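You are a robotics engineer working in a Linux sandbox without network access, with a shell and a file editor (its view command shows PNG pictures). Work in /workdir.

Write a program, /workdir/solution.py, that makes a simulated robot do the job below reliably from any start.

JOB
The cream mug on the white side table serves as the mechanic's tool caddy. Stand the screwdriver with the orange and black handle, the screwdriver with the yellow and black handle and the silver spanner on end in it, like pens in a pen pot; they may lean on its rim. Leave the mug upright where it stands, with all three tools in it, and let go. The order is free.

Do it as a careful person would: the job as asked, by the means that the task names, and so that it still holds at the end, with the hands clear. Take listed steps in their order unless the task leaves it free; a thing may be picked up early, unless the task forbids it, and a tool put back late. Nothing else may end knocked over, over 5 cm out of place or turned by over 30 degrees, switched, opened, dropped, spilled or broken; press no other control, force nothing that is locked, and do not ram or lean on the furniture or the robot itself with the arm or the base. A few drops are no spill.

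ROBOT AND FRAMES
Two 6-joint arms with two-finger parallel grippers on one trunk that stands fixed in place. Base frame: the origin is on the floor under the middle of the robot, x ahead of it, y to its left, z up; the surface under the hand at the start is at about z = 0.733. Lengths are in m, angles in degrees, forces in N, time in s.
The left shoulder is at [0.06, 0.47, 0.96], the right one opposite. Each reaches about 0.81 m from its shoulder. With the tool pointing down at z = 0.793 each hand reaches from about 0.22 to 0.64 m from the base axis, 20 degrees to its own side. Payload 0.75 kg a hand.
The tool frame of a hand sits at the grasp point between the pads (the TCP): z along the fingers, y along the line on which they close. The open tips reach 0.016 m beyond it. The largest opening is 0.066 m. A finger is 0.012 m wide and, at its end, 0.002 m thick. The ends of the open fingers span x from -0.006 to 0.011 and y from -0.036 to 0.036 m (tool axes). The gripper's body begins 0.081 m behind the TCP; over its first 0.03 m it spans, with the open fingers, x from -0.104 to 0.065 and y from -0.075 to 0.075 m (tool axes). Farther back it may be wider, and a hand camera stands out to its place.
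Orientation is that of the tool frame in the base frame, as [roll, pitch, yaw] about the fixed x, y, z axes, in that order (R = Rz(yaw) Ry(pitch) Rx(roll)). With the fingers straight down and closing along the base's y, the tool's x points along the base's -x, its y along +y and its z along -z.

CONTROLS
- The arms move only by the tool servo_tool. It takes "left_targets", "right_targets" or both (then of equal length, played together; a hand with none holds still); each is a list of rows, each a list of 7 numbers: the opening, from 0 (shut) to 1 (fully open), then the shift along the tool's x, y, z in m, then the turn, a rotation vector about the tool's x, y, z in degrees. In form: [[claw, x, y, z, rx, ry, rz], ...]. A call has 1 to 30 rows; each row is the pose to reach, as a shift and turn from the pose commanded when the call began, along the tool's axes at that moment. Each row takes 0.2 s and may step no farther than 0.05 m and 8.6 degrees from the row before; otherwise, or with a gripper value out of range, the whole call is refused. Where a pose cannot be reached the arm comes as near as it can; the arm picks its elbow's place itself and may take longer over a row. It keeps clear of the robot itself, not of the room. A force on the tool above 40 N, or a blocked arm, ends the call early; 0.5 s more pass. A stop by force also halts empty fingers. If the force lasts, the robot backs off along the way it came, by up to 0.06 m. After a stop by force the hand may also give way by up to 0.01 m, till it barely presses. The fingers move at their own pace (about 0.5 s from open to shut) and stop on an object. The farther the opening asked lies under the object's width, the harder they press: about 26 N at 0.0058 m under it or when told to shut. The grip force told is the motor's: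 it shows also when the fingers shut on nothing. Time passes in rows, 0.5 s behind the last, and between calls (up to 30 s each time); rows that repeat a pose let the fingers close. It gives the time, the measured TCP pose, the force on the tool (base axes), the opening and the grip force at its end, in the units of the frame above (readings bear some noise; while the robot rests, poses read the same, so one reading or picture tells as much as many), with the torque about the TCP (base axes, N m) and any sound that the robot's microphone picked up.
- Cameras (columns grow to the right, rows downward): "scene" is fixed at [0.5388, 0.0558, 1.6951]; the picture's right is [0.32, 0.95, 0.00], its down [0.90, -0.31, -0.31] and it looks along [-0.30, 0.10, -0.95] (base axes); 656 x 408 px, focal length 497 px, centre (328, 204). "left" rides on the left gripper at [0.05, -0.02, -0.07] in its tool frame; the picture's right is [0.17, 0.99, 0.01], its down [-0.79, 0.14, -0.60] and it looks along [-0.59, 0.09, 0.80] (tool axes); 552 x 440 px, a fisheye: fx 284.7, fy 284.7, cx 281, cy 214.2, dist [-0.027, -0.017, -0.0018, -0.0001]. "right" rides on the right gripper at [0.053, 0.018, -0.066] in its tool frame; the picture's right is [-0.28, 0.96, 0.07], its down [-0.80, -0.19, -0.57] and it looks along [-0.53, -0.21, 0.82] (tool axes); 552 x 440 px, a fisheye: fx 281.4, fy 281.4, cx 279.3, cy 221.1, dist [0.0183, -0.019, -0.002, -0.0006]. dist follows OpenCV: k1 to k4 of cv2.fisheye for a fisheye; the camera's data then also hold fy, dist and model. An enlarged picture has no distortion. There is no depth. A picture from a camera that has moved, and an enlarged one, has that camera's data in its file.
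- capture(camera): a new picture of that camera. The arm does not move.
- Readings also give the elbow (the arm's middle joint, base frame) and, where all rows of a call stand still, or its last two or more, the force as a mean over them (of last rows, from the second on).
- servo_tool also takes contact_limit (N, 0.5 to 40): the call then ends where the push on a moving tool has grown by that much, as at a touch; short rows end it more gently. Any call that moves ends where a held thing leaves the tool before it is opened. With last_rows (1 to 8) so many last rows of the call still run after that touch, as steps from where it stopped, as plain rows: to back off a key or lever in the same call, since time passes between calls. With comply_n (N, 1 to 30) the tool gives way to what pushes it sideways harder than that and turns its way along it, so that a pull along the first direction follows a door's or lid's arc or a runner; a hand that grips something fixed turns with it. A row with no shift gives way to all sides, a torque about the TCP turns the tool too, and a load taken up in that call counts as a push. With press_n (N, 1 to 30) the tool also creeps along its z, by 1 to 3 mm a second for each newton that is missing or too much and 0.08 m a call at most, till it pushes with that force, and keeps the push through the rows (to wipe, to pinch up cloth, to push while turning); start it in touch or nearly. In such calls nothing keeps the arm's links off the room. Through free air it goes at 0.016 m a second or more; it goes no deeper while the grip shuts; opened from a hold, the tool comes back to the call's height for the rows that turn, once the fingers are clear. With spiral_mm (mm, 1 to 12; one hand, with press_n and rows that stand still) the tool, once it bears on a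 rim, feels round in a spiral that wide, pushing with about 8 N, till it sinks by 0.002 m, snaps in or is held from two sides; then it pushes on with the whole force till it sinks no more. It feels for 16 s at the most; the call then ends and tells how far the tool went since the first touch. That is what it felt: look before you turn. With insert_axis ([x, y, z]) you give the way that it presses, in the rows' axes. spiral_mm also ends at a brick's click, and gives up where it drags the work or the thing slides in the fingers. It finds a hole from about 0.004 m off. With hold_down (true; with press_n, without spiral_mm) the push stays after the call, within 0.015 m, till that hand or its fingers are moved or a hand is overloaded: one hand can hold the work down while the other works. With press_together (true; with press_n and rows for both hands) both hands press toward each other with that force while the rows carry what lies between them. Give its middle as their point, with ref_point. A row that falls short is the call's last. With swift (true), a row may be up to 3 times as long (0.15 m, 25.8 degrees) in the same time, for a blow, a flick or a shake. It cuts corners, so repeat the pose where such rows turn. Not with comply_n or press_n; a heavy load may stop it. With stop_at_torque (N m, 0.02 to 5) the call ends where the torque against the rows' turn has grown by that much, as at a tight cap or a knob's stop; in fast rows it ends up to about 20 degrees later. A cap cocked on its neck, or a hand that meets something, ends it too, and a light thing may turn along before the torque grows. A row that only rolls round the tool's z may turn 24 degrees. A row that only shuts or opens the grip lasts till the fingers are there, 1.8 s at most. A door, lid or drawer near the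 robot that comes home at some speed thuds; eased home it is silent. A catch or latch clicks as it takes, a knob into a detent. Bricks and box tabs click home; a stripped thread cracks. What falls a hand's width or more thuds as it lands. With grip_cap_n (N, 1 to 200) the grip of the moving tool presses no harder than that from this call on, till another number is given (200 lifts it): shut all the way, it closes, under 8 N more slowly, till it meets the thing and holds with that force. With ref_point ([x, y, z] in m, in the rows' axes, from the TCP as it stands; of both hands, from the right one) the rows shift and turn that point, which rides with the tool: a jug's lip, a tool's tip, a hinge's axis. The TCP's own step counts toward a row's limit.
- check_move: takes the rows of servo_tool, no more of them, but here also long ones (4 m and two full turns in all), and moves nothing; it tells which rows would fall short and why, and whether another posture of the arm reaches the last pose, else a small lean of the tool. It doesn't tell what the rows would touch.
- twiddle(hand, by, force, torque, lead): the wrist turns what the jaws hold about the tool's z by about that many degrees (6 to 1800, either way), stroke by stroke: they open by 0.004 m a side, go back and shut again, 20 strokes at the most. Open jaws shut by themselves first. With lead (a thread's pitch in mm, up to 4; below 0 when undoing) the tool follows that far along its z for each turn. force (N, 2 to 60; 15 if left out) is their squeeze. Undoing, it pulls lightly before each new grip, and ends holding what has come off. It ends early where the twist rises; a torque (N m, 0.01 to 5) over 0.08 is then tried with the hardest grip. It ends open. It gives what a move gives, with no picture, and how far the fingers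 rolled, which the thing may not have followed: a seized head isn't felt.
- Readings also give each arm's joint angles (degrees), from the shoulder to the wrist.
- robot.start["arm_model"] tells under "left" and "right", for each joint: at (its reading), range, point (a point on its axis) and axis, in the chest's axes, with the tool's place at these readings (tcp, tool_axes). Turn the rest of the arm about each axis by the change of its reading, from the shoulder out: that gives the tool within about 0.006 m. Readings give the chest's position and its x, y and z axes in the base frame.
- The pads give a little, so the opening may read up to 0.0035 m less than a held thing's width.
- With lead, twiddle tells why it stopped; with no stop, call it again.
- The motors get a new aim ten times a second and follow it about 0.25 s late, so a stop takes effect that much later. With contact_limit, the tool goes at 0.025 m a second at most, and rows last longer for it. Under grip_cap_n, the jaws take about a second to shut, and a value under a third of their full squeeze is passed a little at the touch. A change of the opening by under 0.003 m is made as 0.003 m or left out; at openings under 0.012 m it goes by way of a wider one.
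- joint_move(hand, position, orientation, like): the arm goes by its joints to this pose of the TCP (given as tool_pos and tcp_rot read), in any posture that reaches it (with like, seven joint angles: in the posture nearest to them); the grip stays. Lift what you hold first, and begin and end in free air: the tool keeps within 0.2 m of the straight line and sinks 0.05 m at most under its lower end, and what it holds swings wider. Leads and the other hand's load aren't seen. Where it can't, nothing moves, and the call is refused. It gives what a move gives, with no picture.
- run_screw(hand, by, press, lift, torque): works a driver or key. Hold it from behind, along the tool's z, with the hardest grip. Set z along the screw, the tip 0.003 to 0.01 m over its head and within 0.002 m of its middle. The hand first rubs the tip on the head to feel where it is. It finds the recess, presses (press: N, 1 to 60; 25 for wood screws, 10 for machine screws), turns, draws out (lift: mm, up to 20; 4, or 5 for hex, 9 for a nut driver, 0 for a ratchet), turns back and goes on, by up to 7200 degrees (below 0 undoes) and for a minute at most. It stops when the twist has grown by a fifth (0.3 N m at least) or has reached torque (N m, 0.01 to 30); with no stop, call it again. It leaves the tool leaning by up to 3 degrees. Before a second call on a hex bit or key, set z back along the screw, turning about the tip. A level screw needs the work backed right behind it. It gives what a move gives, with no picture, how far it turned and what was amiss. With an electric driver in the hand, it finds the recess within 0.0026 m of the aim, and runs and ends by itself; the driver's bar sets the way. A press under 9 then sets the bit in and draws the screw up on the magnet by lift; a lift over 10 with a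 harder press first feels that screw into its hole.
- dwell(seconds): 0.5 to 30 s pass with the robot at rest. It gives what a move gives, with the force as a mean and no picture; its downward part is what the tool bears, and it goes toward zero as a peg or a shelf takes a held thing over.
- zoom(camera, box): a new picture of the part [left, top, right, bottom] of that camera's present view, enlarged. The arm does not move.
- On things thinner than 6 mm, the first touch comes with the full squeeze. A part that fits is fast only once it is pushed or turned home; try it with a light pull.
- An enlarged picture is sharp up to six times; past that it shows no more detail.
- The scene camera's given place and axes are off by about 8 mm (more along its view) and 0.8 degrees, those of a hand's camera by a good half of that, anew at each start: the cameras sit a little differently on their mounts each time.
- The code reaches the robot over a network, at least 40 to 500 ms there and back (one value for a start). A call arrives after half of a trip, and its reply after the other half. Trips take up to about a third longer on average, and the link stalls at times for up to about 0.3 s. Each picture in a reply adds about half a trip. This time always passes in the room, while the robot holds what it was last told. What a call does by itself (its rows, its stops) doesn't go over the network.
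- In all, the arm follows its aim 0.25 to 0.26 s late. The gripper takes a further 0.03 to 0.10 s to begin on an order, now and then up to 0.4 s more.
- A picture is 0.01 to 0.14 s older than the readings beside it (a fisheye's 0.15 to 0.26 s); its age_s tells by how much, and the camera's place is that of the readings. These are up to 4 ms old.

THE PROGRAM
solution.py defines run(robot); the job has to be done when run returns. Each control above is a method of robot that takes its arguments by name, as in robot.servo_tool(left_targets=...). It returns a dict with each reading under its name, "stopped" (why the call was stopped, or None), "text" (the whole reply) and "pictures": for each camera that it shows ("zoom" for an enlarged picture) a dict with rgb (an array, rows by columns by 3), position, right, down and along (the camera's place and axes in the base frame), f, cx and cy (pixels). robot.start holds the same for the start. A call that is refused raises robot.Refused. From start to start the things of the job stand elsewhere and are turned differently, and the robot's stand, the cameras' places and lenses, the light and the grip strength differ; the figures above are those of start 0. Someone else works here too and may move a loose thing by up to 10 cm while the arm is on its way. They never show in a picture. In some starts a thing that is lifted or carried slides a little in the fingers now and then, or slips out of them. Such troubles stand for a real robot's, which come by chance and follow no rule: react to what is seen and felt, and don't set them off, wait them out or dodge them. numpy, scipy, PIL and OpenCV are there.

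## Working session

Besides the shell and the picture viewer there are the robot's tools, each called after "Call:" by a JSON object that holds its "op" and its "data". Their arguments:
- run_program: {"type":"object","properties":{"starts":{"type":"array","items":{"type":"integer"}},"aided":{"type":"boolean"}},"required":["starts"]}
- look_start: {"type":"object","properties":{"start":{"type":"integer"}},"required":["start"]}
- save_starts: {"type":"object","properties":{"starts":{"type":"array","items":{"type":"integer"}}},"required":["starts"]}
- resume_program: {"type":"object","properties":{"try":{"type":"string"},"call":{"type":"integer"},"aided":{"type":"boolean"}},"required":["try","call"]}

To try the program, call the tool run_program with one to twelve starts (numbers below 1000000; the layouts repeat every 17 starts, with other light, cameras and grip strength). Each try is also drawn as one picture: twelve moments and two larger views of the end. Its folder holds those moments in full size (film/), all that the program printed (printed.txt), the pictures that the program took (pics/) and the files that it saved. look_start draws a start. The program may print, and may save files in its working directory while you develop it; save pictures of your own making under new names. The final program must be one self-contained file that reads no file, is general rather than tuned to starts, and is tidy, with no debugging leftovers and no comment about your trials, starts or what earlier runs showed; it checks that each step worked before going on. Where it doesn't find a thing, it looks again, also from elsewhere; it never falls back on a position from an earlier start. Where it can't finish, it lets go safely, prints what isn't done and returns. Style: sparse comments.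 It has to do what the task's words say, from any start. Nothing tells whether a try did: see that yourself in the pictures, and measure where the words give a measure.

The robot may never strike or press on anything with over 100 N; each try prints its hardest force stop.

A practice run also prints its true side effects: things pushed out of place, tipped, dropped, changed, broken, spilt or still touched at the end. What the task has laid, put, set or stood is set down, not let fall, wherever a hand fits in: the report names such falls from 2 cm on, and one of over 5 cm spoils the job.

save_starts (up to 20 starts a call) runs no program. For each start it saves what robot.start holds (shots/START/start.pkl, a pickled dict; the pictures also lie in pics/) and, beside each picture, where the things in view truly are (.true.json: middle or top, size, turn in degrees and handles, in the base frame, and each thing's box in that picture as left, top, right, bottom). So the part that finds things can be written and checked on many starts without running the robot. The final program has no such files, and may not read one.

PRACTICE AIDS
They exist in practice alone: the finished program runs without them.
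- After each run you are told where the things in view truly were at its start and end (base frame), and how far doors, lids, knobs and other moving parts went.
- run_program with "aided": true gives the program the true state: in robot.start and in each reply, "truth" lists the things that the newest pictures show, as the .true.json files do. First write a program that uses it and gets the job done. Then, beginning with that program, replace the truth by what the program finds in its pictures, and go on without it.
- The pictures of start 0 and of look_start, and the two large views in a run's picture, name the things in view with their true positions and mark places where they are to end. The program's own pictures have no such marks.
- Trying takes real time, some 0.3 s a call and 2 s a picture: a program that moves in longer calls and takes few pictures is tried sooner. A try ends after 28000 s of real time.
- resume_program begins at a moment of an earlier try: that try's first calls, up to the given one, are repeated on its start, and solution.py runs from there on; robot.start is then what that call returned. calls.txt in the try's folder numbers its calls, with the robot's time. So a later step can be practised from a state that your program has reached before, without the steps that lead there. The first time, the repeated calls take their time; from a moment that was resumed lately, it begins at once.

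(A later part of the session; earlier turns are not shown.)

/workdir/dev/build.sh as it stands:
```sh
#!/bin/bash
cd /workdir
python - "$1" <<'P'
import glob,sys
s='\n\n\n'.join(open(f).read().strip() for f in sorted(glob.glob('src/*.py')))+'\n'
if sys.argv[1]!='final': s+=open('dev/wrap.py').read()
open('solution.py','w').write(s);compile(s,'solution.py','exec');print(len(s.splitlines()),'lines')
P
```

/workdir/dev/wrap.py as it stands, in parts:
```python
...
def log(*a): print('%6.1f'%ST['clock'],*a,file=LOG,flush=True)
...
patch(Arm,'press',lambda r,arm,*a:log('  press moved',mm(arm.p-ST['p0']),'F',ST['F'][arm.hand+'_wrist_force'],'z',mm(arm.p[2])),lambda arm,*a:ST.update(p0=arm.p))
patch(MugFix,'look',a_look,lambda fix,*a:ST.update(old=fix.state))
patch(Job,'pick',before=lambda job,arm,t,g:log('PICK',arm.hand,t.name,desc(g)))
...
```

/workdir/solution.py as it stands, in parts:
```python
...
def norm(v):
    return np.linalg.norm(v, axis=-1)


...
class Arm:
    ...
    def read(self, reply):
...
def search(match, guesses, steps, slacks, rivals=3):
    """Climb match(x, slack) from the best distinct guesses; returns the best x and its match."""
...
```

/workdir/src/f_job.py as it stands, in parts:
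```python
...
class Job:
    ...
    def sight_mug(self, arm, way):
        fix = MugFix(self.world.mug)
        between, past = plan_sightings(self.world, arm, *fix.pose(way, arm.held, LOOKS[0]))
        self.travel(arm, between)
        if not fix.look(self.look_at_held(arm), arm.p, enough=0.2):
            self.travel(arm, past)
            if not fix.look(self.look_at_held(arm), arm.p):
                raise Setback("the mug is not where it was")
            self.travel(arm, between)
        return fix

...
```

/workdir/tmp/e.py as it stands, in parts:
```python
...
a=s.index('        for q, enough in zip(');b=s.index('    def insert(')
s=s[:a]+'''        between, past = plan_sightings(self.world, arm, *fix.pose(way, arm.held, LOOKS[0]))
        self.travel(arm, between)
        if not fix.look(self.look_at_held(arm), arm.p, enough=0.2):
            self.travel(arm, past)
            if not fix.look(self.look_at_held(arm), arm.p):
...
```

Call:
{"op": "run_program", "data": {"starts": [110,102,105,107,103,108,0,5,10,11,13,14], "aided": true}}

```text
start 110: the program crashed; ended at 56 s after 26 calls; force stops 0; side effects: spanner is still touched; picture: runs/011_start110/film.png
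truly, at the start (base frame, m): cross screwdriver middle [0.32, 0.052, 0.746], turned -47.0 degrees; rod pot top [0.49, 0.22, 0.738], turned -11.0 degrees; cross screwdriver middle [0.469, -0.092, 0.746], turned -93.0 degrees; spanner middle [0.488, 0.429, 0.735], turned 86.0 degrees; mug middle [0.508, 0.217, 0.778], turned -11.0 degrees
truly, at the end (base frame, m): cross screwdriver middle [0.32, 0.052, 0.746], turned -47.0 degrees; rod pot top [0.49, 0.22, 0.738], turned -11.0 degrees; cross screwdriver middle [0.469, -0.092, 0.746], turned -93.0 degrees; spanner middle [0.523, 0.167, 1.025], turned -115.0 degrees; mug middle [0.508, 0.217, 0.778], turned -11.0 degrees
Setback: the spanner is not where it was
Traceback (most recent call last):
  File "solution.py", line 1384, in run
    try: run0(Proxy(robot))
         ~~~~^^^^^^^^^^^^^^
  File "solution.py", line 1293, in run
    Job(robot).work()
    ~~~~~~~~~~~~~~~^^
  File "solution.py", line 1283, in work
    self.attempt(self.advance)
    ~~~~~~~~~~~~^^^^^^^^^^^^^^
  File "solution.py", line 1269, in attempt
    step()
    ~~~~^^
  File "solution.py", line 1262, in advance
    self.insert(self.arms[hand])
    ~~~~~~~~~~~^^^^^^^^^^^^^^^^^
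  File "solution.py", line 1342, in g
    r=f(*a,**k)
  File "solution.py", line 1216, in insert
    fix = self.sight_mug(arm, way)
  File "solution.py", line 1203, in sight_mug
    if not fix.look(self.look_at_held(arm), arm.p, enough=2 if arm.held.name[0] in "so" else 0.2):
           ~~~~~~~~^^^^^^^^^^^^^^^^^^^^^^^^^^^^^^^^^^^^^^^^^^^^^^^^^^^^^^^^^^^^^^^^^^^^^^^^^^^^^^
  File "solution.py", line 1341, in g
    if before: before(*a,**k)
               ~~~~~~^^^^^^^^
TypeError: <lambda>() got an unexpected keyword argument 'enough'

start 102: the program crashed; ended at 67 s after 35 calls; force stops 0; side effects: spanner is still touched; picture: runs/011_start102/film.png
truly, at the start (base frame, m): cross screwdriver middle [0.399, -0.019, 0.749], turned -167.0 degrees; rod pot top [0.405, 0.3, 0.74], turned 152.0 degrees; cross screwdriver middle [0.506, 0.2, 0.749], turned 164.0 degrees; spanner middle [0.319, 0.448, 0.737], turned 143.0 degrees; mug middle [0.389, 0.308, 0.781], turned 152.0 degrees
truly, at the end (base frame, m): cross screwdriver middle [0.399, -0.019, 0.749], turned -167.0 degrees; rod pot top [0.405, 0.3, 0.74], turned 152.0 degrees; cross screwdriver middle [0.506, 0.2, 0.749], turned 164.0 degrees; spanner middle [0.431, 0.233, 1.016], turned -125.0 degrees; mug middle [0.389, 0.308, 0.781], turned 152.0 degrees
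Traceback (most recent call last):
  File "solution.py", line 1384, in run
    try: run0(Proxy(robot))
         ~~~~^^^^^^^^^^^^^^
  File "solution.py", line 1293, in run
    Job(robot).work()
    ~~~~~~~~~~~~~~~^^
  File "solution.py", line 1283, in work
    self.attempt(self.advance)
    ~~~~~~~~~~~~^^^^^^^^^^^^^^
  File "solution.py", line 1269, in attempt
    step()
    ~~~~^^
  File "solution.py", line 1262, in advance
    self.insert(self.arms[hand])
    ~~~~~~~~~~~^^^^^^^^^^^^^^^^^
  File "solution.py", line 1342, in g
    r=f(*a,**k)
  File "solution.py", line 1216, in insert
    fix = self.sight_mug(arm, way)
  File "solution.py", line 1203, in sight_mug
    if not fix.look(self.look_at_held(arm), arm.p, enough=2 if arm.held.name[0] in "so" else 0.2):
           ~~~~~~~~^^^^^^^^^^^^^^^^^^^^^^^^^^^^^^^^^^^^^^^^^^^^^^^^^^^^^^^^^^^^^^^^^^^^^^^^^^^^^^
  File "solution.py", line 1341, in g
    if before: before(*a,**k)
               ~~~~~~^^^^^^^^
TypeError: <lambda>() got an unexpected keyword argument 'enough'

start 105: the program crashed; ended at 48 s after 26 calls; force stops 0; side effects: spanner is still touched; picture: runs/011_start105/film.png
truly, at the start (base frame, m): cross screwdriver middle [0.278, -0.031, 0.754], turned -162.0 degrees; rod pot top [0.368, 0.247, 0.746], turned 177.0 degrees; cross screwdriver middle [0.452, -0.088, 0.754], turned -66.0 degrees; spanner middle [0.503, 0.198, 0.743], turned 135.0 degrees; mug middle [0.35, 0.248, 0.786], turned 177.0 degrees
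truly, at the end (base frame, m): cross screwdriver middle [0.278, -0.031, 0.754], turned -162.0 degrees; rod pot top [0.368, 0.247, 0.746], turned 177.0 degrees; cross screwdriver middle [0.452, -0.088, 0.754], turned -66.0 degrees; spanner middle [0.398, 0.196, 1.017], turned -115.0 degrees; mug middle [0.35, 0.248, 0.786], turned 177.0 degrees
Setback: the spanner is not where it was
Traceback (most recent call last):
  File "solution.py", line 1384, in run
    try: run0(Proxy(robot))
         ~~~~^^^^^^^^^^^^^^
  File "solution.py", line 1293, in run
    Job(robot).work()
    ~~~~~~~~~~~~~~~^^
  File "solution.py", line 1283, in work
    self.attempt(self.advance)
    ~~~~~~~~~~~~^^^^^^^^^^^^^^
  File "solution.py", line 1269, in attempt
    step()
    ~~~~^^
  File "solution.py", line 1262, in advance
    self.insert(self.arms[hand])
    ~~~~~~~~~~~^^^^^^^^^^^^^^^^^
  File "solution.py", line 1342, in g
    r=f(*a,**k)
  File "solution.py", line 1216, in insert
    fix = self.sight_mug(arm, way)
  File "solution.py", line 1203, in sight_mug
    if not fix.look(self.look_at_held(arm), arm.p, enough=2 if arm.held.name[0] in "so" else 0.2):
           ~~~~~~~~^^^^^^^^^^^^^^^^^^^^^^^^^^^^^^^^^^^^^^^^^^^^^^^^^^^^^^^^^^^^^^^^^^^^^^^^^^^^^^
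  File "solution.py", line 1341, in g
    if before: before(*a,**k)
               ~~~~~~^^^^^^^^
TypeError: <lambda>() got an unexpected keyword argument 'enough'

start 107: the program crashed; ended at 34 s after 18 calls; force stops 0; side effects: spanner is still touched; picture: runs/011_start107/film.png
truly, at the start (base frame, m): cross screwdriver middle [0.458, 0.028, 0.741], turned -25.0 degrees; rod pot top [0.373, 0.181, 0.733], turned -12.0 degrees; cross screwdriver middle [0.51, -0.072, 0.741], turned 4.0 degrees; spanner middle [0.404, 0.383, 0.729], turned -77.0 degrees; mug middle [0.391, 0.178, 0.773], turned -12.0 degrees
truly, at the end (base frame, m): cross screwdriver middle [0.458, 0.028, 0.741], turned -25.0 degrees; rod pot top [0.373, 0.181, 0.733], turned -12.0 degrees; cross screwdriver middle [0.51, -0.072, 0.741], turned 4.0 degrees; spanner middle [0.356, 0.23, 1.008], turned 47.0 degrees; mug middle [0.391, 0.178, 0.773], turned -12.0 degrees
Traceback (most recent call last):
  File "solution.py", line 1384, in run
    try: run0(Proxy(robot))
         ~~~~^^^^^^^^^^^^^^
  File "solution.py", line 1293, in run
    Job(robot).work()
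    ~~~~~~~~~~~~~~~^^
  File "solution.py", line 1283, in work
    self.attempt(self.advance)
    ~~~~~~~~~~~~^^^^^^^^^^^^^^
  File "solution.py", line 1269, in attempt
    step()
    ~~~~^^
  File "solution.py", line 1262, in advance
    self.insert(self.arms[hand])
    ~~~~~~~~~~~^^^^^^^^^^^^^^^^^
  File "solution.py", line 1342, in g
    r=f(*a,**k)
  File "solution.py", line 1216, in insert
    fix = self.sight_mug(arm, way)
  File "solution.py", line 1203, in sight_mug
    if not fix.look(self.look_at_held(arm), arm.p, enough=2 if arm.held.name[0] in "so" else 0.2):
           ~~~~~~~~^^^^^^^^^^^^^^^^^^^^^^^^^^^^^^^^^^^^^^^^^^^^^^^^^^^^^^^^^^^^^^^^^^^^^^^^^^^^^^
  File "solution.py", line 1341, in g
    if before: before(*a,**k)
               ~~~~~~^^^^^^^^
TypeError: <lambda>() got an unexpected keyword argument 'enough'

start 103: the program crashed; ended at 55 s after 27 calls; force stops 0; side effects: spanner is still touched; picture: runs/011_start103/film.png
truly, at the start (base frame, m): cross screwdriver middle [0.371, -0.106, 0.747], turned -81.0 degrees; rod pot top [0.574, 0.154, 0.739], turned -100.0 degrees; cross screwdriver middle [0.462, -0.047, 0.747], turned 84.0 degrees; spanner middle [0.452, 0.319, 0.735], turned -53.0 degrees; mug middle [0.57, 0.137, 0.779], turned -100.0 degrees
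truly, at the end (base frame, m): cross screwdriver middle [0.371, -0.106, 0.747], turned -81.0 degrees; rod pot top [0.574, 0.154, 0.739], turned -100.0 degrees; cross screwdriver middle [0.462, -0.047, 0.747], turned 84.0 degrees; spanner middle [0.612, 0.216, 1.015], turned 24.0 degrees; mug middle [0.57, 0.137, 0.779], turned -100.0 degrees
Setback: the spanner is not where it was
Traceback (most recent call last):
  File "solution.py", line 1384, in run
    try: run0(Proxy(robot))
         ~~~~^^^^^^^^^^^^^^
  File "solution.py", line 1293, in run
    Job(robot).work()
    ~~~~~~~~~~~~~~~^^
  File "solution.py", line 1283, in work
    self.attempt(self.advance)
    ~~~~~~~~~~~~^^^^^^^^^^^^^^
  File "solution.py", line 1269, in attempt
    step()
    ~~~~^^
  File "solution.py", line 1262, in advance
    self.insert(self.arms[hand])
    ~~~~~~~~~~~^^^^^^^^^^^^^^^^^
  File "solution.py", line 1342, in g
    r=f(*a,**k)
  File "solution.py", line 1216, in insert
    fix = self.sight_mug(arm, way)
  File "solution.py", line 1203, in sight_mug
    if not fix.look(self.look_at_held(arm), arm.p, enough=2 if arm.held.name[0] in "so" else 0.2):
           ~~~~~~~~^^^^^^^^^^^^^^^^^^^^^^^^^^^^^^^^^^^^^^^^^^^^^^^^^^^^^^^^^^^^^^^^^^^^^^^^^^^^^^
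  File "solution.py", line 1341, in g
    if before: before(*a,**k)
               ~~~~~~^^^^^^^^
TypeError: <lambda>() got an unexpected keyword argument 'enough'

start 108: the program crashed; ended at 58 s after 29 calls; force stops 0; side effects: screwdriver is still touched; picture: runs/011_start108/film.png
truly, at the start (base frame, m): cross screwdriver middle [0.25, -0.127, 0.749], turned 175.0 degrees; rod pot top [0.366, 0.015, 0.74], turned -4.0 degrees; cross screwdriver middle [0.468, -0.353, 0.749], turned 83.0 degrees; spanner middle [0.594, 0.06, 0.737], turned 124.0 degrees; mug middle [0.384, 0.014, 0.781], turned -4.0 degrees
truly, at the end (base frame, m): cross screwdriver middle [0.405, 0.025, 1.035], turned -166.0 degrees; rod pot top [0.366, 0.015, 0.74], turned -4.0 degrees; cross screwdriver middle [0.468, -0.353, 0.749], turned 83.0 degrees; spanner middle [0.674, 0.071, 0.737], turned 127.0 degrees; mug middle [0.384, 0.014, 0.781], turned -4.0 degrees
Setback: the spanner is not where it was
Traceback (most recent call last):
  File "solution.py", line 1384, in run
    try: run0(Proxy(robot))
         ~~~~^^^^^^^^^^^^^^
  File "solution.py", line 1293, in run
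    Job(robot).work()
    ~~~~~~~~~~~~~~~^^
  File "solution.py", line 1283, in work
    self.attempt(self.advance)
    ~~~~~~~~~~~~^^^^^^^^^^^^^^
  File "solution.py", line 1269, in attempt
    step()
    ~~~~^^
  File "solution.py", line 1262, in advance
    self.insert(self.arms[hand])
    ~~~~~~~~~~~^^^^^^^^^^^^^^^^^
  File "solution.py", line 1342, in g
    r=f(*a,**k)
  File "solution.py", line 1216, in insert
    fix = self.sight_mug(arm, way)
  File "solution.py", line 1203, in sight_mug
    if not fix.look(self.look_at_held(arm), arm.p, enough=2 if arm.held.name[0] in "so" else 0.2):
           ~~~~~~~~^^^^^^^^^^^^^^^^^^^^^^^^^^^^^^^^^^^^^^^^^^^^^^^^^^^^^^^^^^^^^^^^^^^^^^^^^^^^^^
  File "solution.py", line 1341, in g
    if before: before(*a,**k)
               ~~~~~~^^^^^^^^
TypeError: <lambda>() got an unexpected keyword argument 'enough'

start 0: the program crashed; ended at 64 s after 35 calls; force stops 0; side effects: spanner is still touched; picture: runs/011_start0/film.png
truly, at the start (base frame, m): cross screwdriver middle [0.399, -0.02, 0.749], turned -167.0 degrees; rod pot top [0.405, 0.3, 0.74], turned 152.0 degrees; cross screwdriver middle [0.506, 0.2, 0.749], turned 164.0 degrees; spanner middle [0.319, 0.448, 0.737], turned 143.0 degrees; mug middle [0.389, 0.308, 0.781], turned 152.0 degrees
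truly, at the end (base frame, m): cross screwdriver middle [0.399, -0.02, 0.749], turned -167.0 degrees; rod pot top [0.405, 0.3, 0.74], turned 152.0 degrees; cross screwdriver middle [0.506, 0.2, 0.749], turned 164.0 degrees; spanner middle [0.439, 0.23, 1.016], turned -125.0 degrees; mug middle [0.389, 0.308, 0.781], turned 152.0 degrees
Traceback (most recent call last):
  File "solution.py", line 1384, in run
    try: run0(Proxy(robot))
         ~~~~^^^^^^^^^^^^^^
  File "solution.py", line 1293, in run
    Job(robot).work()
    ~~~~~~~~~~~~~~~^^
  File "solution.py", line 1283, in work
    self.attempt(self.advance)
    ~~~~~~~~~~~~^^^^^^^^^^^^^^
  File "solution.py", line 1269, in attempt
    step()
    ~~~~^^
  File "solution.py", line 1262, in advance
    self.insert(self.arms[hand])
    ~~~~~~~~~~~^^^^^^^^^^^^^^^^^
  File "solution.py", line 1342, in g
    r=f(*a,**k)
  File "solution.py", line 1216, in insert
    fix = self.sight_mug(arm, way)
  File "solution.py", line 1203, in sight_mug
    if not fix.look(self.look_at_held(arm), arm.p, enough=2 if arm.held.name[0] in "so" else 0.2):
           ~~~~~~~~^^^^^^^^^^^^^^^^^^^^^^^^^^^^^^^^^^^^^^^^^^^^^^^^^^^^^^^^^^^^^^^^^^^^^^^^^^^^^^
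  File "solution.py", line 1341, in g
    if before: before(*a,**k)
               ~~~~~~^^^^^^^^
TypeError: <lambda>() got an unexpected keyword argument 'enough'

start 5: the program crashed; ended at 49 s after 27 calls; force stops 0; side effects: spanner is still touched; picture: runs/011_start5/film.png
truly, at the start (base frame, m): cross screwdriver middle [0.458, 0.028, 0.741], turned -25.0 degrees; rod pot top [0.373, 0.181, 0.733], turned -12.0 degrees; cross screwdriver middle [0.51, -0.072, 0.741], turned 4.0 degrees; spanner middle [0.404, 0.383, 0.729], turned -77.0 degrees; mug middle [0.391, 0.177, 0.773], turned -12.0 degrees
truly, at the end (base frame, m): cross screwdriver middle [0.458, 0.028, 0.741], turned -25.0 degrees; rod pot top [0.373, 0.181, 0.733], turned -12.0 degrees; cross screwdriver middle [0.51, -0.072, 0.741], turned 4.0 degrees; spanner middle [0.333, 0.257, 1.007], turned 46.0 degrees; mug middle [0.391, 0.177, 0.773], turned -12.0 degrees
Setback: the spanner is not where it was
Traceback (most recent call last):
  File "solution.py", line 1384, in run
    try: run0(Proxy(robot))
         ~~~~^^^^^^^^^^^^^^
  File "solution.py", line 1293, in run
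    Job(robot).work()
    ~~~~~~~~~~~~~~~^^
  File "solution.py", line 1283, in work
    self.attempt(self.advance)
    ~~~~~~~~~~~~^^^^^^^^^^^^^^
  File "solution.py", line 1269, in attempt
    step()
    ~~~~^^
  File "solution.py", line 1262, in advance
    self.insert(self.arms[hand])
    ~~~~~~~~~~~^^^^^^^^^^^^^^^^^
  File "solution.py", line 1342, in g
    r=f(*a,**k)
  File "solution.py", line 1216, in insert
    fix = self.sight_mug(arm, way)
  File "solution.py", line 1203, in sight_mug
    if not fix.look(self.look_at_held(arm), arm.p, enough=2 if arm.held.name[0] in "so" else 0.2):
           ~~~~~~~~^^^^^^^^^^^^^^^^^^^^^^^^^^^^^^^^^^^^^^^^^^^^^^^^^^^^^^^^^^^^^^^^^^^^^^^^^^^^^^
  File "solution.py", line 1341, in g
    if before: before(*a,**k)
               ~~~~~~^^^^^^^^
TypeError: <lambda>() got an unexpected keyword argument 'enough'

start 10: the program crashed; ended at 74 s after 36 calls; force stops 0; side effects: spanner is still touched; picture: runs/011_start10/film.png
truly, at the start (base frame, m): cross screwdriver middle [0.297, 0.096, 0.742], turned -55.0 degrees; rod pot top [0.309, 0.283, 0.734], turned 180.0 degrees; cross screwdriver middle [0.509, 0.047, 0.742], turned 157.0 degrees; spanner middle [0.325, 0.439, 0.731], turned -12.0 degrees; mug middle [0.291, 0.284, 0.774], turned 180.0 degrees
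truly, at the end (base frame, m): cross screwdriver middle [0.297, 0.096, 0.742], turned -55.0 degrees; rod pot top [0.309, 0.283, 0.734], turned 180.0 degrees; cross screwdriver middle [0.509, 0.047, 0.742], turned 157.0 degrees; spanner middle [0.269, 0.336, 1.013], turned 74.0 degrees; mug middle [0.291, 0.284, 0.774], turned 180.0 degrees
Traceback (most recent call last):
  File "solution.py", line 1384, in run
    try: run0(Proxy(robot))
         ~~~~^^^^^^^^^^^^^^
  File "solution.py", line 1293, in run
    Job(robot).work()
    ~~~~~~~~~~~~~~~^^
  File "solution.py", line 1283, in work
    self.attempt(self.advance)
    ~~~~~~~~~~~~^^^^^^^^^^^^^^
  File "solution.py", line 1269, in attempt
    step()
    ~~~~^^
  File "solution.py", line 1262, in advance
    self.insert(self.arms[hand])
    ~~~~~~~~~~~^^^^^^^^^^^^^^^^^
  File "solution.py", line 1342, in g
    r=f(*a,**k)
  File "solution.py", line 1216, in insert
    fix = self.sight_mug(arm, way)
  File "solution.py", line 1203, in sight_mug
    if not fix.look(self.look_at_held(arm), arm.p, enough=2 if arm.held.name[0] in "so" else 0.2):
           ~~~~~~~~^^^^^^^^^^^^^^^^^^^^^^^^^^^^^^^^^^^^^^^^^^^^^^^^^^^^^^^^^^^^^^^^^^^^^^^^^^^^^^
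  File "solution.py", line 1341, in g
    if before: before(*a,**k)
               ~~~~~~^^^^^^^^
TypeError: <lambda>() got an unexpected keyword argument 'enough'

start 11: the program crashed; ended at 35 s after 17 calls; force stops 0; side effects: spanner is still touched; picture: runs/011_start11/film.png
truly, at the start (base frame, m): cross screwdriver middle [0.417, -0.072, 0.745], turned 82.0 degrees; rod pot top [0.423, 0.27, 0.737], turned 144.0 degrees; cross screwdriver middle [0.517, -0.065, 0.745], turned -96.0 degrees; spanner middle [0.591, 0.462, 0.734], turned 175.0 degrees; mug middle [0.408, 0.28, 0.777], turned 144.0 degrees
truly, at the end (base frame, m): cross screwdriver middle [0.417, -0.072, 0.745], turned 82.0 degrees; rod pot top [0.423, 0.27, 0.737], turned 144.0 degrees; cross screwdriver middle [0.517, -0.065, 0.745], turned -96.0 degrees; spanner middle [0.464, 0.212, 1.028], turned -124.0 degrees; mug middle [0.408, 0.28, 0.777], turned 144.0 degrees
Traceback (most recent call last):
  File "solution.py", line 1384, in run
    try: run0(Proxy(robot))
         ~~~~^^^^^^^^^^^^^^
  File "solution.py", line 1293, in run
    Job(robot).work()
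    ~~~~~~~~~~~~~~~^^
  File "solution.py", line 1283, in work
    self.attempt(self.advance)
    ~~~~~~~~~~~~^^^^^^^^^^^^^^
  File "solution.py", line 1269, in attempt
    step()
    ~~~~^^
  File "solution.py", line 1262, in advance
    self.insert(self.arms[hand])
    ~~~~~~~~~~~^^^^^^^^^^^^^^^^^
  File "solution.py", line 1342, in g
    r=f(*a,**k)
  File "solution.py", line 1216, in insert
    fix = self.sight_mug(arm, way)
  File "solution.py", line 1203, in sight_mug
    if not fix.look(self.look_at_held(arm), arm.p, enough=2 if arm.held.name[0] in "so" else 0.2):
           ~~~~~~~~^^^^^^^^^^^^^^^^^^^^^^^^^^^^^^^^^^^^^^^^^^^^^^^^^^^^^^^^^^^^^^^^^^^^^^^^^^^^^^
  File "solution.py", line 1341, in g
    if before: before(*a,**k)
               ~~~~~~^^^^^^^^
TypeError: <lambda>() got an unexpected keyword argument 'enough'

start 13: the program crashed; ended at 59 s after 31 calls; force stops 0; side effects: spanner is still touched; picture: runs/011_start13/film.png
truly, at the start (base frame, m): cross screwdriver middle [0.266, -0.005, 0.756], turned 170.0 degrees; rod pot top [0.24, 0.229, 0.748], turned 29.0 degrees; cross screwdriver middle [0.546, 0.031, 0.756], turned 41.0 degrees; spanner middle [0.528, 0.366, 0.745], turned -43.0 degrees; mug middle [0.255, 0.237, 0.788], turned 29.0 degrees
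truly, at the end (base frame, m): cross screwdriver middle [0.266, -0.005, 0.756], turned 170.0 degrees; rod pot top [0.24, 0.229, 0.748], turned 29.0 degrees; cross screwdriver middle [0.546, 0.031, 0.756], turned 41.0 degrees; spanner middle [0.309, 0.175, 1.043], turned -65.0 degrees; mug middle [0.255, 0.237, 0.788], turned 29.0 degrees
Setback: stopped in row 5 (left hand): the held thing left the tool; the commanded pose is now the measured one
Traceback (most recent call last):
  File "solution.py", line 1384, in run
    try: run0(Proxy(robot))
         ~~~~^^^^^^^^^^^^^^
  File "solution.py", line 1293, in run
    Job(robot).work()
    ~~~~~~~~~~~~~~~^^
  File "solution.py", line 1283, in work
    self.attempt(self.advance)
    ~~~~~~~~~~~~^^^^^^^^^^^^^^
  File "solution.py", line 1269, in attempt
    step()
    ~~~~^^
  File "solution.py", line 1262, in advance
    self.insert(self.arms[hand])
    ~~~~~~~~~~~^^^^^^^^^^^^^^^^^
  File "solution.py", line 1342, in g
    r=f(*a,**k)
  File "solution.py", line 1216, in insert
    fix = self.sight_mug(arm, way)
  File "solution.py", line 1203, in sight_mug
    if not fix.look(self.look_at_held(arm), arm.p, enough=2 if arm.held.name[0] in "so" else 0.2):
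           ~~~~~~~~^^^^^^^^^^^^^^^^^^^^^^^^^^^^^^^^^^^^^^^^^^^^^^^^^^^^^^^^^^^^^^^^^^^^^^^^^^^^^^
  File "solution.py", line 1341, in g
    if before: before(*a,**k)
               ~~~~~~^^^^^^^^
TypeError: <lambda>() got an unexpected keyword argument 'enough'

start 14: the program crashed; ended at 55 s after 26 calls; force stops 0; side effects: spanner is still touched; picture: runs/011_start14/film.png
truly, at the start (base frame, m): cross screwdriver middle [0.349, -0.056, 0.755], turned -88.0 degrees; rod pot top [0.338, 0.249, 0.747], turned 137.0 degrees; cross screwdriver middle [0.539, -0.004, 0.755], turned 41.0 degrees; spanner middle [0.518, 0.192, 0.744], turned 151.0 degrees; mug middle [0.325, 0.261, 0.787], turned 137.0 degrees
truly, at the end (base frame, m): cross screwdriver middle [0.349, -0.056, 0.755], turned -88.0 degrees; rod pot top [0.338, 0.249, 0.747], turned 137.0 degrees; cross screwdriver middle [0.539, -0.004, 0.755], turned 41.0 degrees; spanner middle [0.342, 0.213, 1.027], turned -122.0 degrees; mug middle [0.325, 0.261, 0.787], turned 137.0 degrees
Setback: the spanner is not where it was
Traceback (most recent call last):
  File "solution.py", line 1384, in run
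    try: run0(Proxy(robot))
         ~~~~^^^^^^^^^^^^^^
  File "solution.py", line 1293, in run
    Job(robot).work()
    ~~~~~~~~~~~~~~~^^
  File "solution.py", line 1283, in work
    self.attempt(self.advance)
    ~~~~~~~~~~~~^^^^^^^^^^^^^^
  File "solution.py", line 1269, in attempt
    step()
    ~~~~^^
  File "solution.py", line 1262, in advance
    self.insert(self.arms[hand])
    ~~~~~~~~~~~^^^^^^^^^^^^^^^^^
  File "solution.py", line 1342, in g
    r=f(*a,**k)
  File "solution.py", line 1216, in insert
    fix = self.sight_mug(arm, way)
  File "solution.py", line 1203, in sight_mug
    if not fix.look(self.look_at_held(arm), arm.p, enough=2 if arm.held.name[0] in "so" else 0.2):
           ~~~~~~~~^^^^^^^^^^^^^^^^^^^^^^^^^^^^^^^^^^^^^^^^^^^^^^^^^^^^^^^^^^^^^^^^^^^^^^^^^^^^^^
  File "solution.py", line 1341, in g
    if before: before(*a,**k)
               ~~~~~~^^^^^^^^
TypeError: <lambda>() got an unexpected keyword argument 'enough'
```

```bash
cd /workdir && sed -i 's/lambda fix,\*a:ST.update(old=fix.state)/lambda fix,*a,**k:ST.update(old=fix.state)/' dev/wrap.py; dev/build.sh dev; sed -i 's/enough=0.2)/enough=2 if arm.held.name[0] in "so" else 0.2)/' solution.py; head -36 runs/011_start108/log.txt | cut -c1-170
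cat > tmp/t8.py <<'E'
import re,glob,numpy as np
for d in sorted(glob.glob('runs/00[5-9]_*')+glob.glob('runs/01*_*')):
    try: L=open(d+'/log.txt').read().splitlines()
    except: continue
    for i,l in enumerate(L):
        m=re.search(r'SETBACK the (\w+).* is not where it was pick',l)
        if not m: continue
        pat=re.compile(r'lying %s \S+ \[(.*)\] (\S+)'%m[1][:6])
        try: a=[pat.search(x) for x in L[:i] if pat.search(x)][-1];b=[pat.search(x) for x in L[i:] if pat.search(x)][0]
        except IndexError: continue
        A,B=[np.array(x[1].split(),float)[:2] for x in(a,b)]
        print(d[5:],l[:6],m[1],A,(B-A).round(),round(np.linalg.norm(B-A)),int(b[2])-int(a[2]))
E
python tmp/t8.py
```

```text
1386 lines
   0.0 SURVEY
   7.4   pic 0 survey capture scene
   7.4       TRUE mug [366.  15. 740.]
   7.4     mug 0.83 [380.1  15.6 732.1]
   7.4   pic 1 survey/close_up zoom scene
   7.4     handle -4
   7.4     lying spanne 0.57 [607.4  62.6 724.6] -57
   7.4     standing spanne 0.11 lean 30 to -42
   7.4     lying yellow 0.80 [ 259.1 -126.7  727.8] 175
   7.4     standing yellow 0.38 lean 23 to -40
   7.4     lying orange 0.77 [ 477.9 -358.7  722.5] 83
   7.4     standing orange 0.38 lean 23 to -40
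   7.4 PICK left spanner s0.055 A pitch 32 roll 0 sw 0
  15.6   travel left [-29  39  77 -24  37  44] err [5.8 0.7 1.4] w 0.0659
  15.6   pic 2 pick capture left
  15.6     fit spanne 0.68 moved [ -2.2 -14.3  -1. ] hand [ 18.9 -21.3 125.1] tip [-83.7 -21.8 185.4]
  17.5   line left [572.   90.5 837.2] err [-2.   1.9 -1.3] q [-33  47  65 -19  40  36] F [-17.8, 11.5, 2.2] w 0.0659
  19.3   line left [572.   90.5 777.4] err [2.1 1.8 0.2] q [-32  54  65 -24  34  40] F [-14.7, 10.6, 6.4] w 0.0659
  19.3   pic 3 pick capture left
  19.3     fit spanne -0.00 moved [ 0.  0. -0.] hand [14.7 -2.6 40. ] tip [-85.9  -3.3 103.6]
  19.3 SETBACK the spanner is not where it was pick
  22.5   line left [572.   90.5 819.8] err [-1.7 -0.3 -0.5] q [-33  49  65 -21  39  38] F [1.2, 0.2, -9.1] w 0.0659
  22.5 SURVEY
  27.4   pic 4 survey capture scene
  27.4       TRUE mug [366.  15. 740.]
  27.4     mug 0.83 [380.3  15.6 732.5]
  27.4   pic 5 survey/close_up zoom scene
  27.4     handle -4
  27.4     lying spanne 0.63 [688.3  74.  726.9] -53
  27.4     standing spanne 0.11 lean 30 to -41
  27.4     lying yellow 0.80 [ 259.7 -126.7  729.5] 175
  27.4     standing yellow 0.38 lean 24 to -40
  27.4     lying orange 0.78 [ 478.2 -358.4  723.7] 83
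  27.4     standing orange 0.38 lean 24 to -40
  27.4 PICK right yellow screwdriver s0.047 A pitch 11 roll 0 sw 0
  38.3   travel right [  50   27   98    7   60 -128] err [ 6.1 -1.5 -0.2] w 0.0659
006_start8   14.4 spanner [461.6 431.8] [ 49. -83.] 97 1
006_start9   12.2 spanner [403.4 229. ] [41. 58.] 71 2
007_start0   40.7 spanner [353.6 495.4] [ 63. -64.] 90 -2
007_start11   14.3 spanner [599.8 475. ] [49. 63.] 80 2
007_start14  179.2 spanner [509.4 281.6] [86. 39.] 94 6
007_start5   42.2 spanner [437.5 314.1] [-0. -0.] 0 0
007_start6  195.9 spanner [394.9 135.8] [ 0. -0.] 0 0
007_start6  209.2 spanner [394.9 135.7] [0. 0.] 0 0
007_start6  222.7 spanner [395.  135.8] [-0.  0.] 0 0
007_start6  236.0 spanner [394.9 135.8] [ 0. -0.] 0 0
008_start11  219.4 orange [379.4   6.6] [ -4. -73.] 73 0
008_start12   71.8 spanner [464.6 278.8] [ 19. -66.] 69 12
008_start16   21.4 spanner [527.8 347.5] [95. -8.] 95 -1
010_start100   19.5 spanner [450.2 460. ] [-65.  60.] 89 -1
010_start101   19.9 spanner [498.3 362.1] [ 97. -28.] 101 0
010_start103  179.6 orange [463.8 -54.3] [-58. -32.] 67 0
010_start104   18.5 spanner [488.4 345.4] [-56. -12.] 57 0
010_start106   61.2 yellow [230.9 104.2] [32. 89.] 95 -2
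010_start107   15.3 spanner [401.1 381.2] [58. 34.] 67 -3
011_start103   17.7 spanner [475.  314.5] [-52.  22.] 57 0
011_start105   16.9 spanner [500.7 220.1] [96. -0.] 96 1
011_start108   19.3 spanner [607.4  62.6] [81. 11.] 82 4
011_start110   18.7 spanner [495.8 420.3] [-44.  50.] 66 1
011_start14   18.6 spanner [510.5 204.3] [-40. -76.] 86 -4
011_start5   15.6 spanner [395.8 385. ] [-80.   0.] 80 -1
```

Call:
{"op": "run_program", "data": {"starts": [110,102,105,107,103,108,0,5,10,11,13,14], "aided": true}}

```text
start 110: the program ran to its end; ended at 300 s after 140 calls; force stops 0; side effects: none; picture: runs/012_start110/film.png
truly, at the start (base frame, m): cross screwdriver middle [0.32, 0.052, 0.746], turned -47.0 degrees; rod pot top [0.49, 0.22, 0.738], turned -11.0 degrees; cross screwdriver middle [0.469, -0.092, 0.746], turned -93.0 degrees; spanner middle [0.488, 0.429, 0.735], turned 86.0 degrees; mug middle [0.508, 0.217, 0.778], turned -11.0 degrees
truly, at the end (base frame, m): cross screwdriver middle [0.507, 0.215, 0.828], turned 151.0 degrees; cross screwdriver middle [0.49, 0.251, 0.831], turned -126.0 degrees; spanner middle [0.486, 0.199, 0.811], turned -111.0 degrees
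Setback: the mug is not under the orange screwdriver
All three tools stand in the mug.

start 102: the program ran to its end; ended at 413 s after 215 calls; force stops 1, the hardest at 40 N; side effects: none; picture: runs/012_start102/film.png
truly, at the start (base frame, m): cross screwdriver middle [0.399, -0.019, 0.749], turned -167.0 degrees; rod pot top [0.405, 0.3, 0.74], turned 152.0 degrees; cross screwdriver middle [0.506, 0.2, 0.749], turned 164.0 degrees; spanner middle [0.319, 0.448, 0.737], turned 143.0 degrees; mug middle [0.389, 0.308, 0.781], turned 152.0 degrees
truly, at the end (base frame, m): cross screwdriver middle [0.409, 0.263, 0.83], turned 91.0 degrees; cross screwdriver middle [0.42, 0.311, 0.831], turned -162.0 degrees; spanner middle [0.393, 0.282, 0.813], turned -131.0 degrees
Setback: the spanner is not where it was
Setback: stopped in row 2 (left hand): the force on the tool passed its limit at 40 N (the readings are from after the stop); the commanded pose is now the measured one
Setback: the fingers missed the spanner
Setback: the fingers missed the spanner
Setback: the orange screwdriver lies askew in the fingers
Setback: stopped in row 1 (left hand): the held thing left the tool; the commanded pose is now the measured one
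Setback: stopped in row 4 (left hand): the held thing left the tool; the commanded pose is now the measured one
All three tools stand in the mug.

start 105: the program ran to its end; ended at 315 s after 162 calls; force stops 0; side effects: none; picture: runs/012_start105/film.png
truly, at the start (base frame, m): cross screwdriver middle [0.278, -0.031, 0.754], turned -162.0 degrees; rod pot top [0.368, 0.247, 0.746], turned 177.0 degrees; cross screwdriver middle [0.452, -0.088, 0.754], turned -66.0 degrees; spanner middle [0.503, 0.198, 0.743], turned 135.0 degrees; mug middle [0.35, 0.248, 0.786], turned 177.0 degrees
truly, at the end (base frame, m): cross screwdriver middle [0.38, 0.231, 0.833], turned 120.0 degrees; cross screwdriver middle [0.373, 0.285, 0.837], turned -94.0 degrees; spanner middle [0.368, 0.228, 0.819], turned -106.0 degrees
Setback: stopped in row 5 (left hand): the held thing left the tool; the commanded pose is now the measured one
Setback: the mug is not under the orange screwdriver
All three tools stand in the mug.

start 107: the program ran to its end; ended at 253 s after 132 calls; force stops 0; side effects: none; picture: runs/012_start107/film.png
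truly, at the start (base frame, m): cross screwdriver middle [0.458, 0.028, 0.741], turned -25.0 degrees; rod pot top [0.373, 0.181, 0.733], turned -12.0 degrees; cross screwdriver middle [0.51, -0.072, 0.741], turned 4.0 degrees; spanner middle [0.404, 0.383, 0.729], turned -77.0 degrees; mug middle [0.391, 0.178, 0.773], turned -12.0 degrees
truly, at the end (base frame, m): cross screwdriver middle [0.353, 0.16, 0.825], turned 61.0 degrees; rod pot top [0.373, 0.181, 0.733], turned -12.0 degrees; cross screwdriver middle [0.396, 0.188, 0.822], turned 155.0 degrees; spanner middle [0.393, 0.192, 0.806], turned 46.0 degrees
Setback: the orange screwdriver lies askew in the fingers
All three tools stand in the mug.

start 103: the program ran to its end; ended at 230 s after 113 calls; force stops 0; side effects: none; picture: runs/012_start103/film.png
truly, at the start (base frame, m): cross screwdriver middle [0.371, -0.106, 0.747], turned -81.0 degrees; rod pot top [0.574, 0.154, 0.739], turned -100.0 degrees; cross screwdriver middle [0.462, -0.047, 0.747], turned 84.0 degrees; spanner middle [0.452, 0.319, 0.735], turned -53.0 degrees; mug middle [0.57, 0.137, 0.779], turned -100.0 degrees
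truly, at the end (base frame, m): cross screwdriver middle [0.565, 0.13, 0.832], turned 85.0 degrees; rod pot top [0.574, 0.154, 0.739], turned -100.0 degrees; cross screwdriver middle [0.546, 0.148, 0.832], turned 50.0 degrees; spanner middle [0.594, 0.162, 0.811], turned 25.0 degrees
All three tools stand in the mug.

start 108: the program ran to its end; ended at 247 s after 125 calls; force stops 0; side effects: none; picture: runs/012_start108/film.png
truly, at the start (base frame, m): cross screwdriver middle [0.25, -0.127, 0.749], turned 175.0 degrees; rod pot top [0.366, 0.015, 0.74], turned -4.0 degrees; cross screwdriver middle [0.468, -0.353, 0.749], turned 83.0 degrees; spanner middle [0.594, 0.06, 0.737], turned 124.0 degrees; mug middle [0.384, 0.014, 0.781], turned -4.0 degrees
truly, at the end (base frame, m): cross screwdriver middle [0.373, 0.039, 0.833], turned -135.0 degrees; rod pot top [0.366, 0.015, 0.74], turned -4.0 degrees; cross screwdriver middle [0.342, 0.03, 0.833], turned -59.0 degrees; spanner middle [0.383, 0.002, 0.813], turned -49.0 degrees
Setback: the spanner is not where it was
All three tools stand in the mug.

start 0: the program ran to its end; ended at 345 s after 180 calls; force stops 0; side effects: none; picture: runs/012_start0/film.png
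truly, at the start (base frame, m): cross screwdriver middle [0.399, -0.02, 0.749], turned -167.0 degrees; rod pot top [0.405, 0.3, 0.74], turned 152.0 degrees; cross screwdriver middle [0.506, 0.2, 0.749], turned 164.0 degrees; spanner middle [0.319, 0.448, 0.737], turned 143.0 degrees; mug middle [0.389, 0.308, 0.781], turned 152.0 degrees
truly, at the end (base frame, m): cross screwdriver middle [0.425, 0.297, 0.83], turned -179.0 degrees; rod pot top [0.407, 0.296, 0.74], turned 158.0 degrees; cross screwdriver middle [0.381, 0.291, 0.828], turned -21.0 degrees; spanner middle [0.409, 0.318, 0.813], turned 90.0 degrees
Setback: the spanner is not where it was
Setback: stopped in row 4 (left hand): the held thing left the tool; the commanded pose is now the measured one
All three tools stand in the mug.

start 5: the program ran to its end; ended at 220 s after 113 calls; force stops 0; side effects: none; picture: runs/012_start5/film.png
truly, at the start (base frame, m): cross screwdriver middle [0.458, 0.028, 0.741], turned -25.0 degrees; rod pot top [0.373, 0.181, 0.733], turned -12.0 degrees; cross screwdriver middle [0.51, -0.072, 0.741], turned 4.0 degrees; spanner middle [0.404, 0.383, 0.729], turned -77.0 degrees; mug middle [0.391, 0.177, 0.773], turned -12.0 degrees
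truly, at the end (base frame, m): cross screwdriver middle [0.356, 0.155, 0.827], turned 84.0 degrees; rod pot top [0.373, 0.181, 0.733], turned -12.0 degrees; cross screwdriver middle [0.354, 0.192, 0.82], turned -43.0 degrees; spanner middle [0.384, 0.2, 0.806], turned 44.0 degrees
All three tools stand in the mug.

start 10: the program ran to its end; ended at 326 s after 160 calls; force stops 0; side effects: none; picture: runs/012_start10/film.png
truly, at the start (base frame, m): cross screwdriver middle [0.297, 0.096, 0.742], turned -55.0 degrees; rod pot top [0.309, 0.283, 0.734], turned 180.0 degrees; cross screwdriver middle [0.509, 0.047, 0.742], turned 157.0 degrees; spanner middle [0.325, 0.439, 0.731], turned -12.0 degrees; mug middle [0.291, 0.284, 0.774], turned 180.0 degrees
truly, at the end (base frame, m): cross screwdriver middle [0.323, 0.27, 0.824], turned 120.0 degrees; cross screwdriver middle [0.334, 0.306, 0.824], turned -177.0 degrees; spanner middle [0.292, 0.271, 0.807], turned -158.0 degrees
Setback: the mug is not under the orange screwdriver
All three tools stand in the mug.

start 11: the program ran to its end; ended at 282 s after 130 calls; force stops 0; side effects: none; picture: runs/012_start11/film.png
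truly, at the start (base frame, m): cross screwdriver middle [0.417, -0.072, 0.745], turned 82.0 degrees; rod pot top [0.423, 0.27, 0.737], turned 144.0 degrees; cross screwdriver middle [0.517, -0.065, 0.745], turned -96.0 degrees; spanner middle [0.591, 0.462, 0.734], turned 175.0 degrees; mug middle [0.408, 0.28, 0.777], turned 144.0 degrees
truly, at the end (base frame, m): cross screwdriver middle [0.442, 0.261, 0.825], turned 156.0 degrees; cross screwdriver middle [0.422, 0.301, 0.829], turned -125.0 degrees; spanner middle [0.415, 0.251, 0.81], turned -116.0 degrees
All three tools stand in the mug.

start 13: the program ran to its end; ended at 223 s after 116 calls; force stops 0; side effects: none; picture: runs/012_start13/film.png
truly, at the start (base frame, m): cross screwdriver middle [0.266, -0.005, 0.756], turned 170.0 degrees; rod pot top [0.24, 0.229, 0.748], turned 29.0 degrees; cross screwdriver middle [0.546, 0.031, 0.756], turned 41.0 degrees; spanner middle [0.528, 0.366, 0.745], turned -43.0 degrees; mug middle [0.255, 0.237, 0.788], turned 29.0 degrees
truly, at the end (base frame, m): cross screwdriver middle [0.255, 0.22, 0.838], turned 145.0 degrees; rod pot top [0.239, 0.229, 0.748], turned 29.0 degrees; cross screwdriver middle [0.226, 0.23, 0.841], turned 15.0 degrees; spanner middle [0.243, 0.207, 0.821], turned -88.0 degrees
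All three tools stand in the mug.

start 14: the program ran to its end; ended at 280 s after 128 calls; force stops 0; side effects: none; picture: runs/012_start14/film.png
truly, at the start (base frame, m): cross screwdriver middle [0.349, -0.056, 0.755], turned -88.0 degrees; rod pot top [0.338, 0.249, 0.747], turned 137.0 degrees; cross screwdriver middle [0.539, -0.004, 0.755], turned 41.0 degrees; spanner middle [0.518, 0.192, 0.744], turned 151.0 degrees; mug middle [0.325, 0.261, 0.787], turned 137.0 degrees
truly, at the end (base frame, m): cross screwdriver middle [0.359, 0.257, 0.839], turned 162.0 degrees; rod pot top [0.338, 0.249, 0.747], turned 137.0 degrees; cross screwdriver middle [0.339, 0.274, 0.834], turned -67.0 degrees; spanner middle [0.326, 0.231, 0.819], turned -124.0 degrees
Setback: stopped in row 5 (right hand): the held thing left the tool; the commanded pose is now the measured one
All three tools stand in the mug.
```

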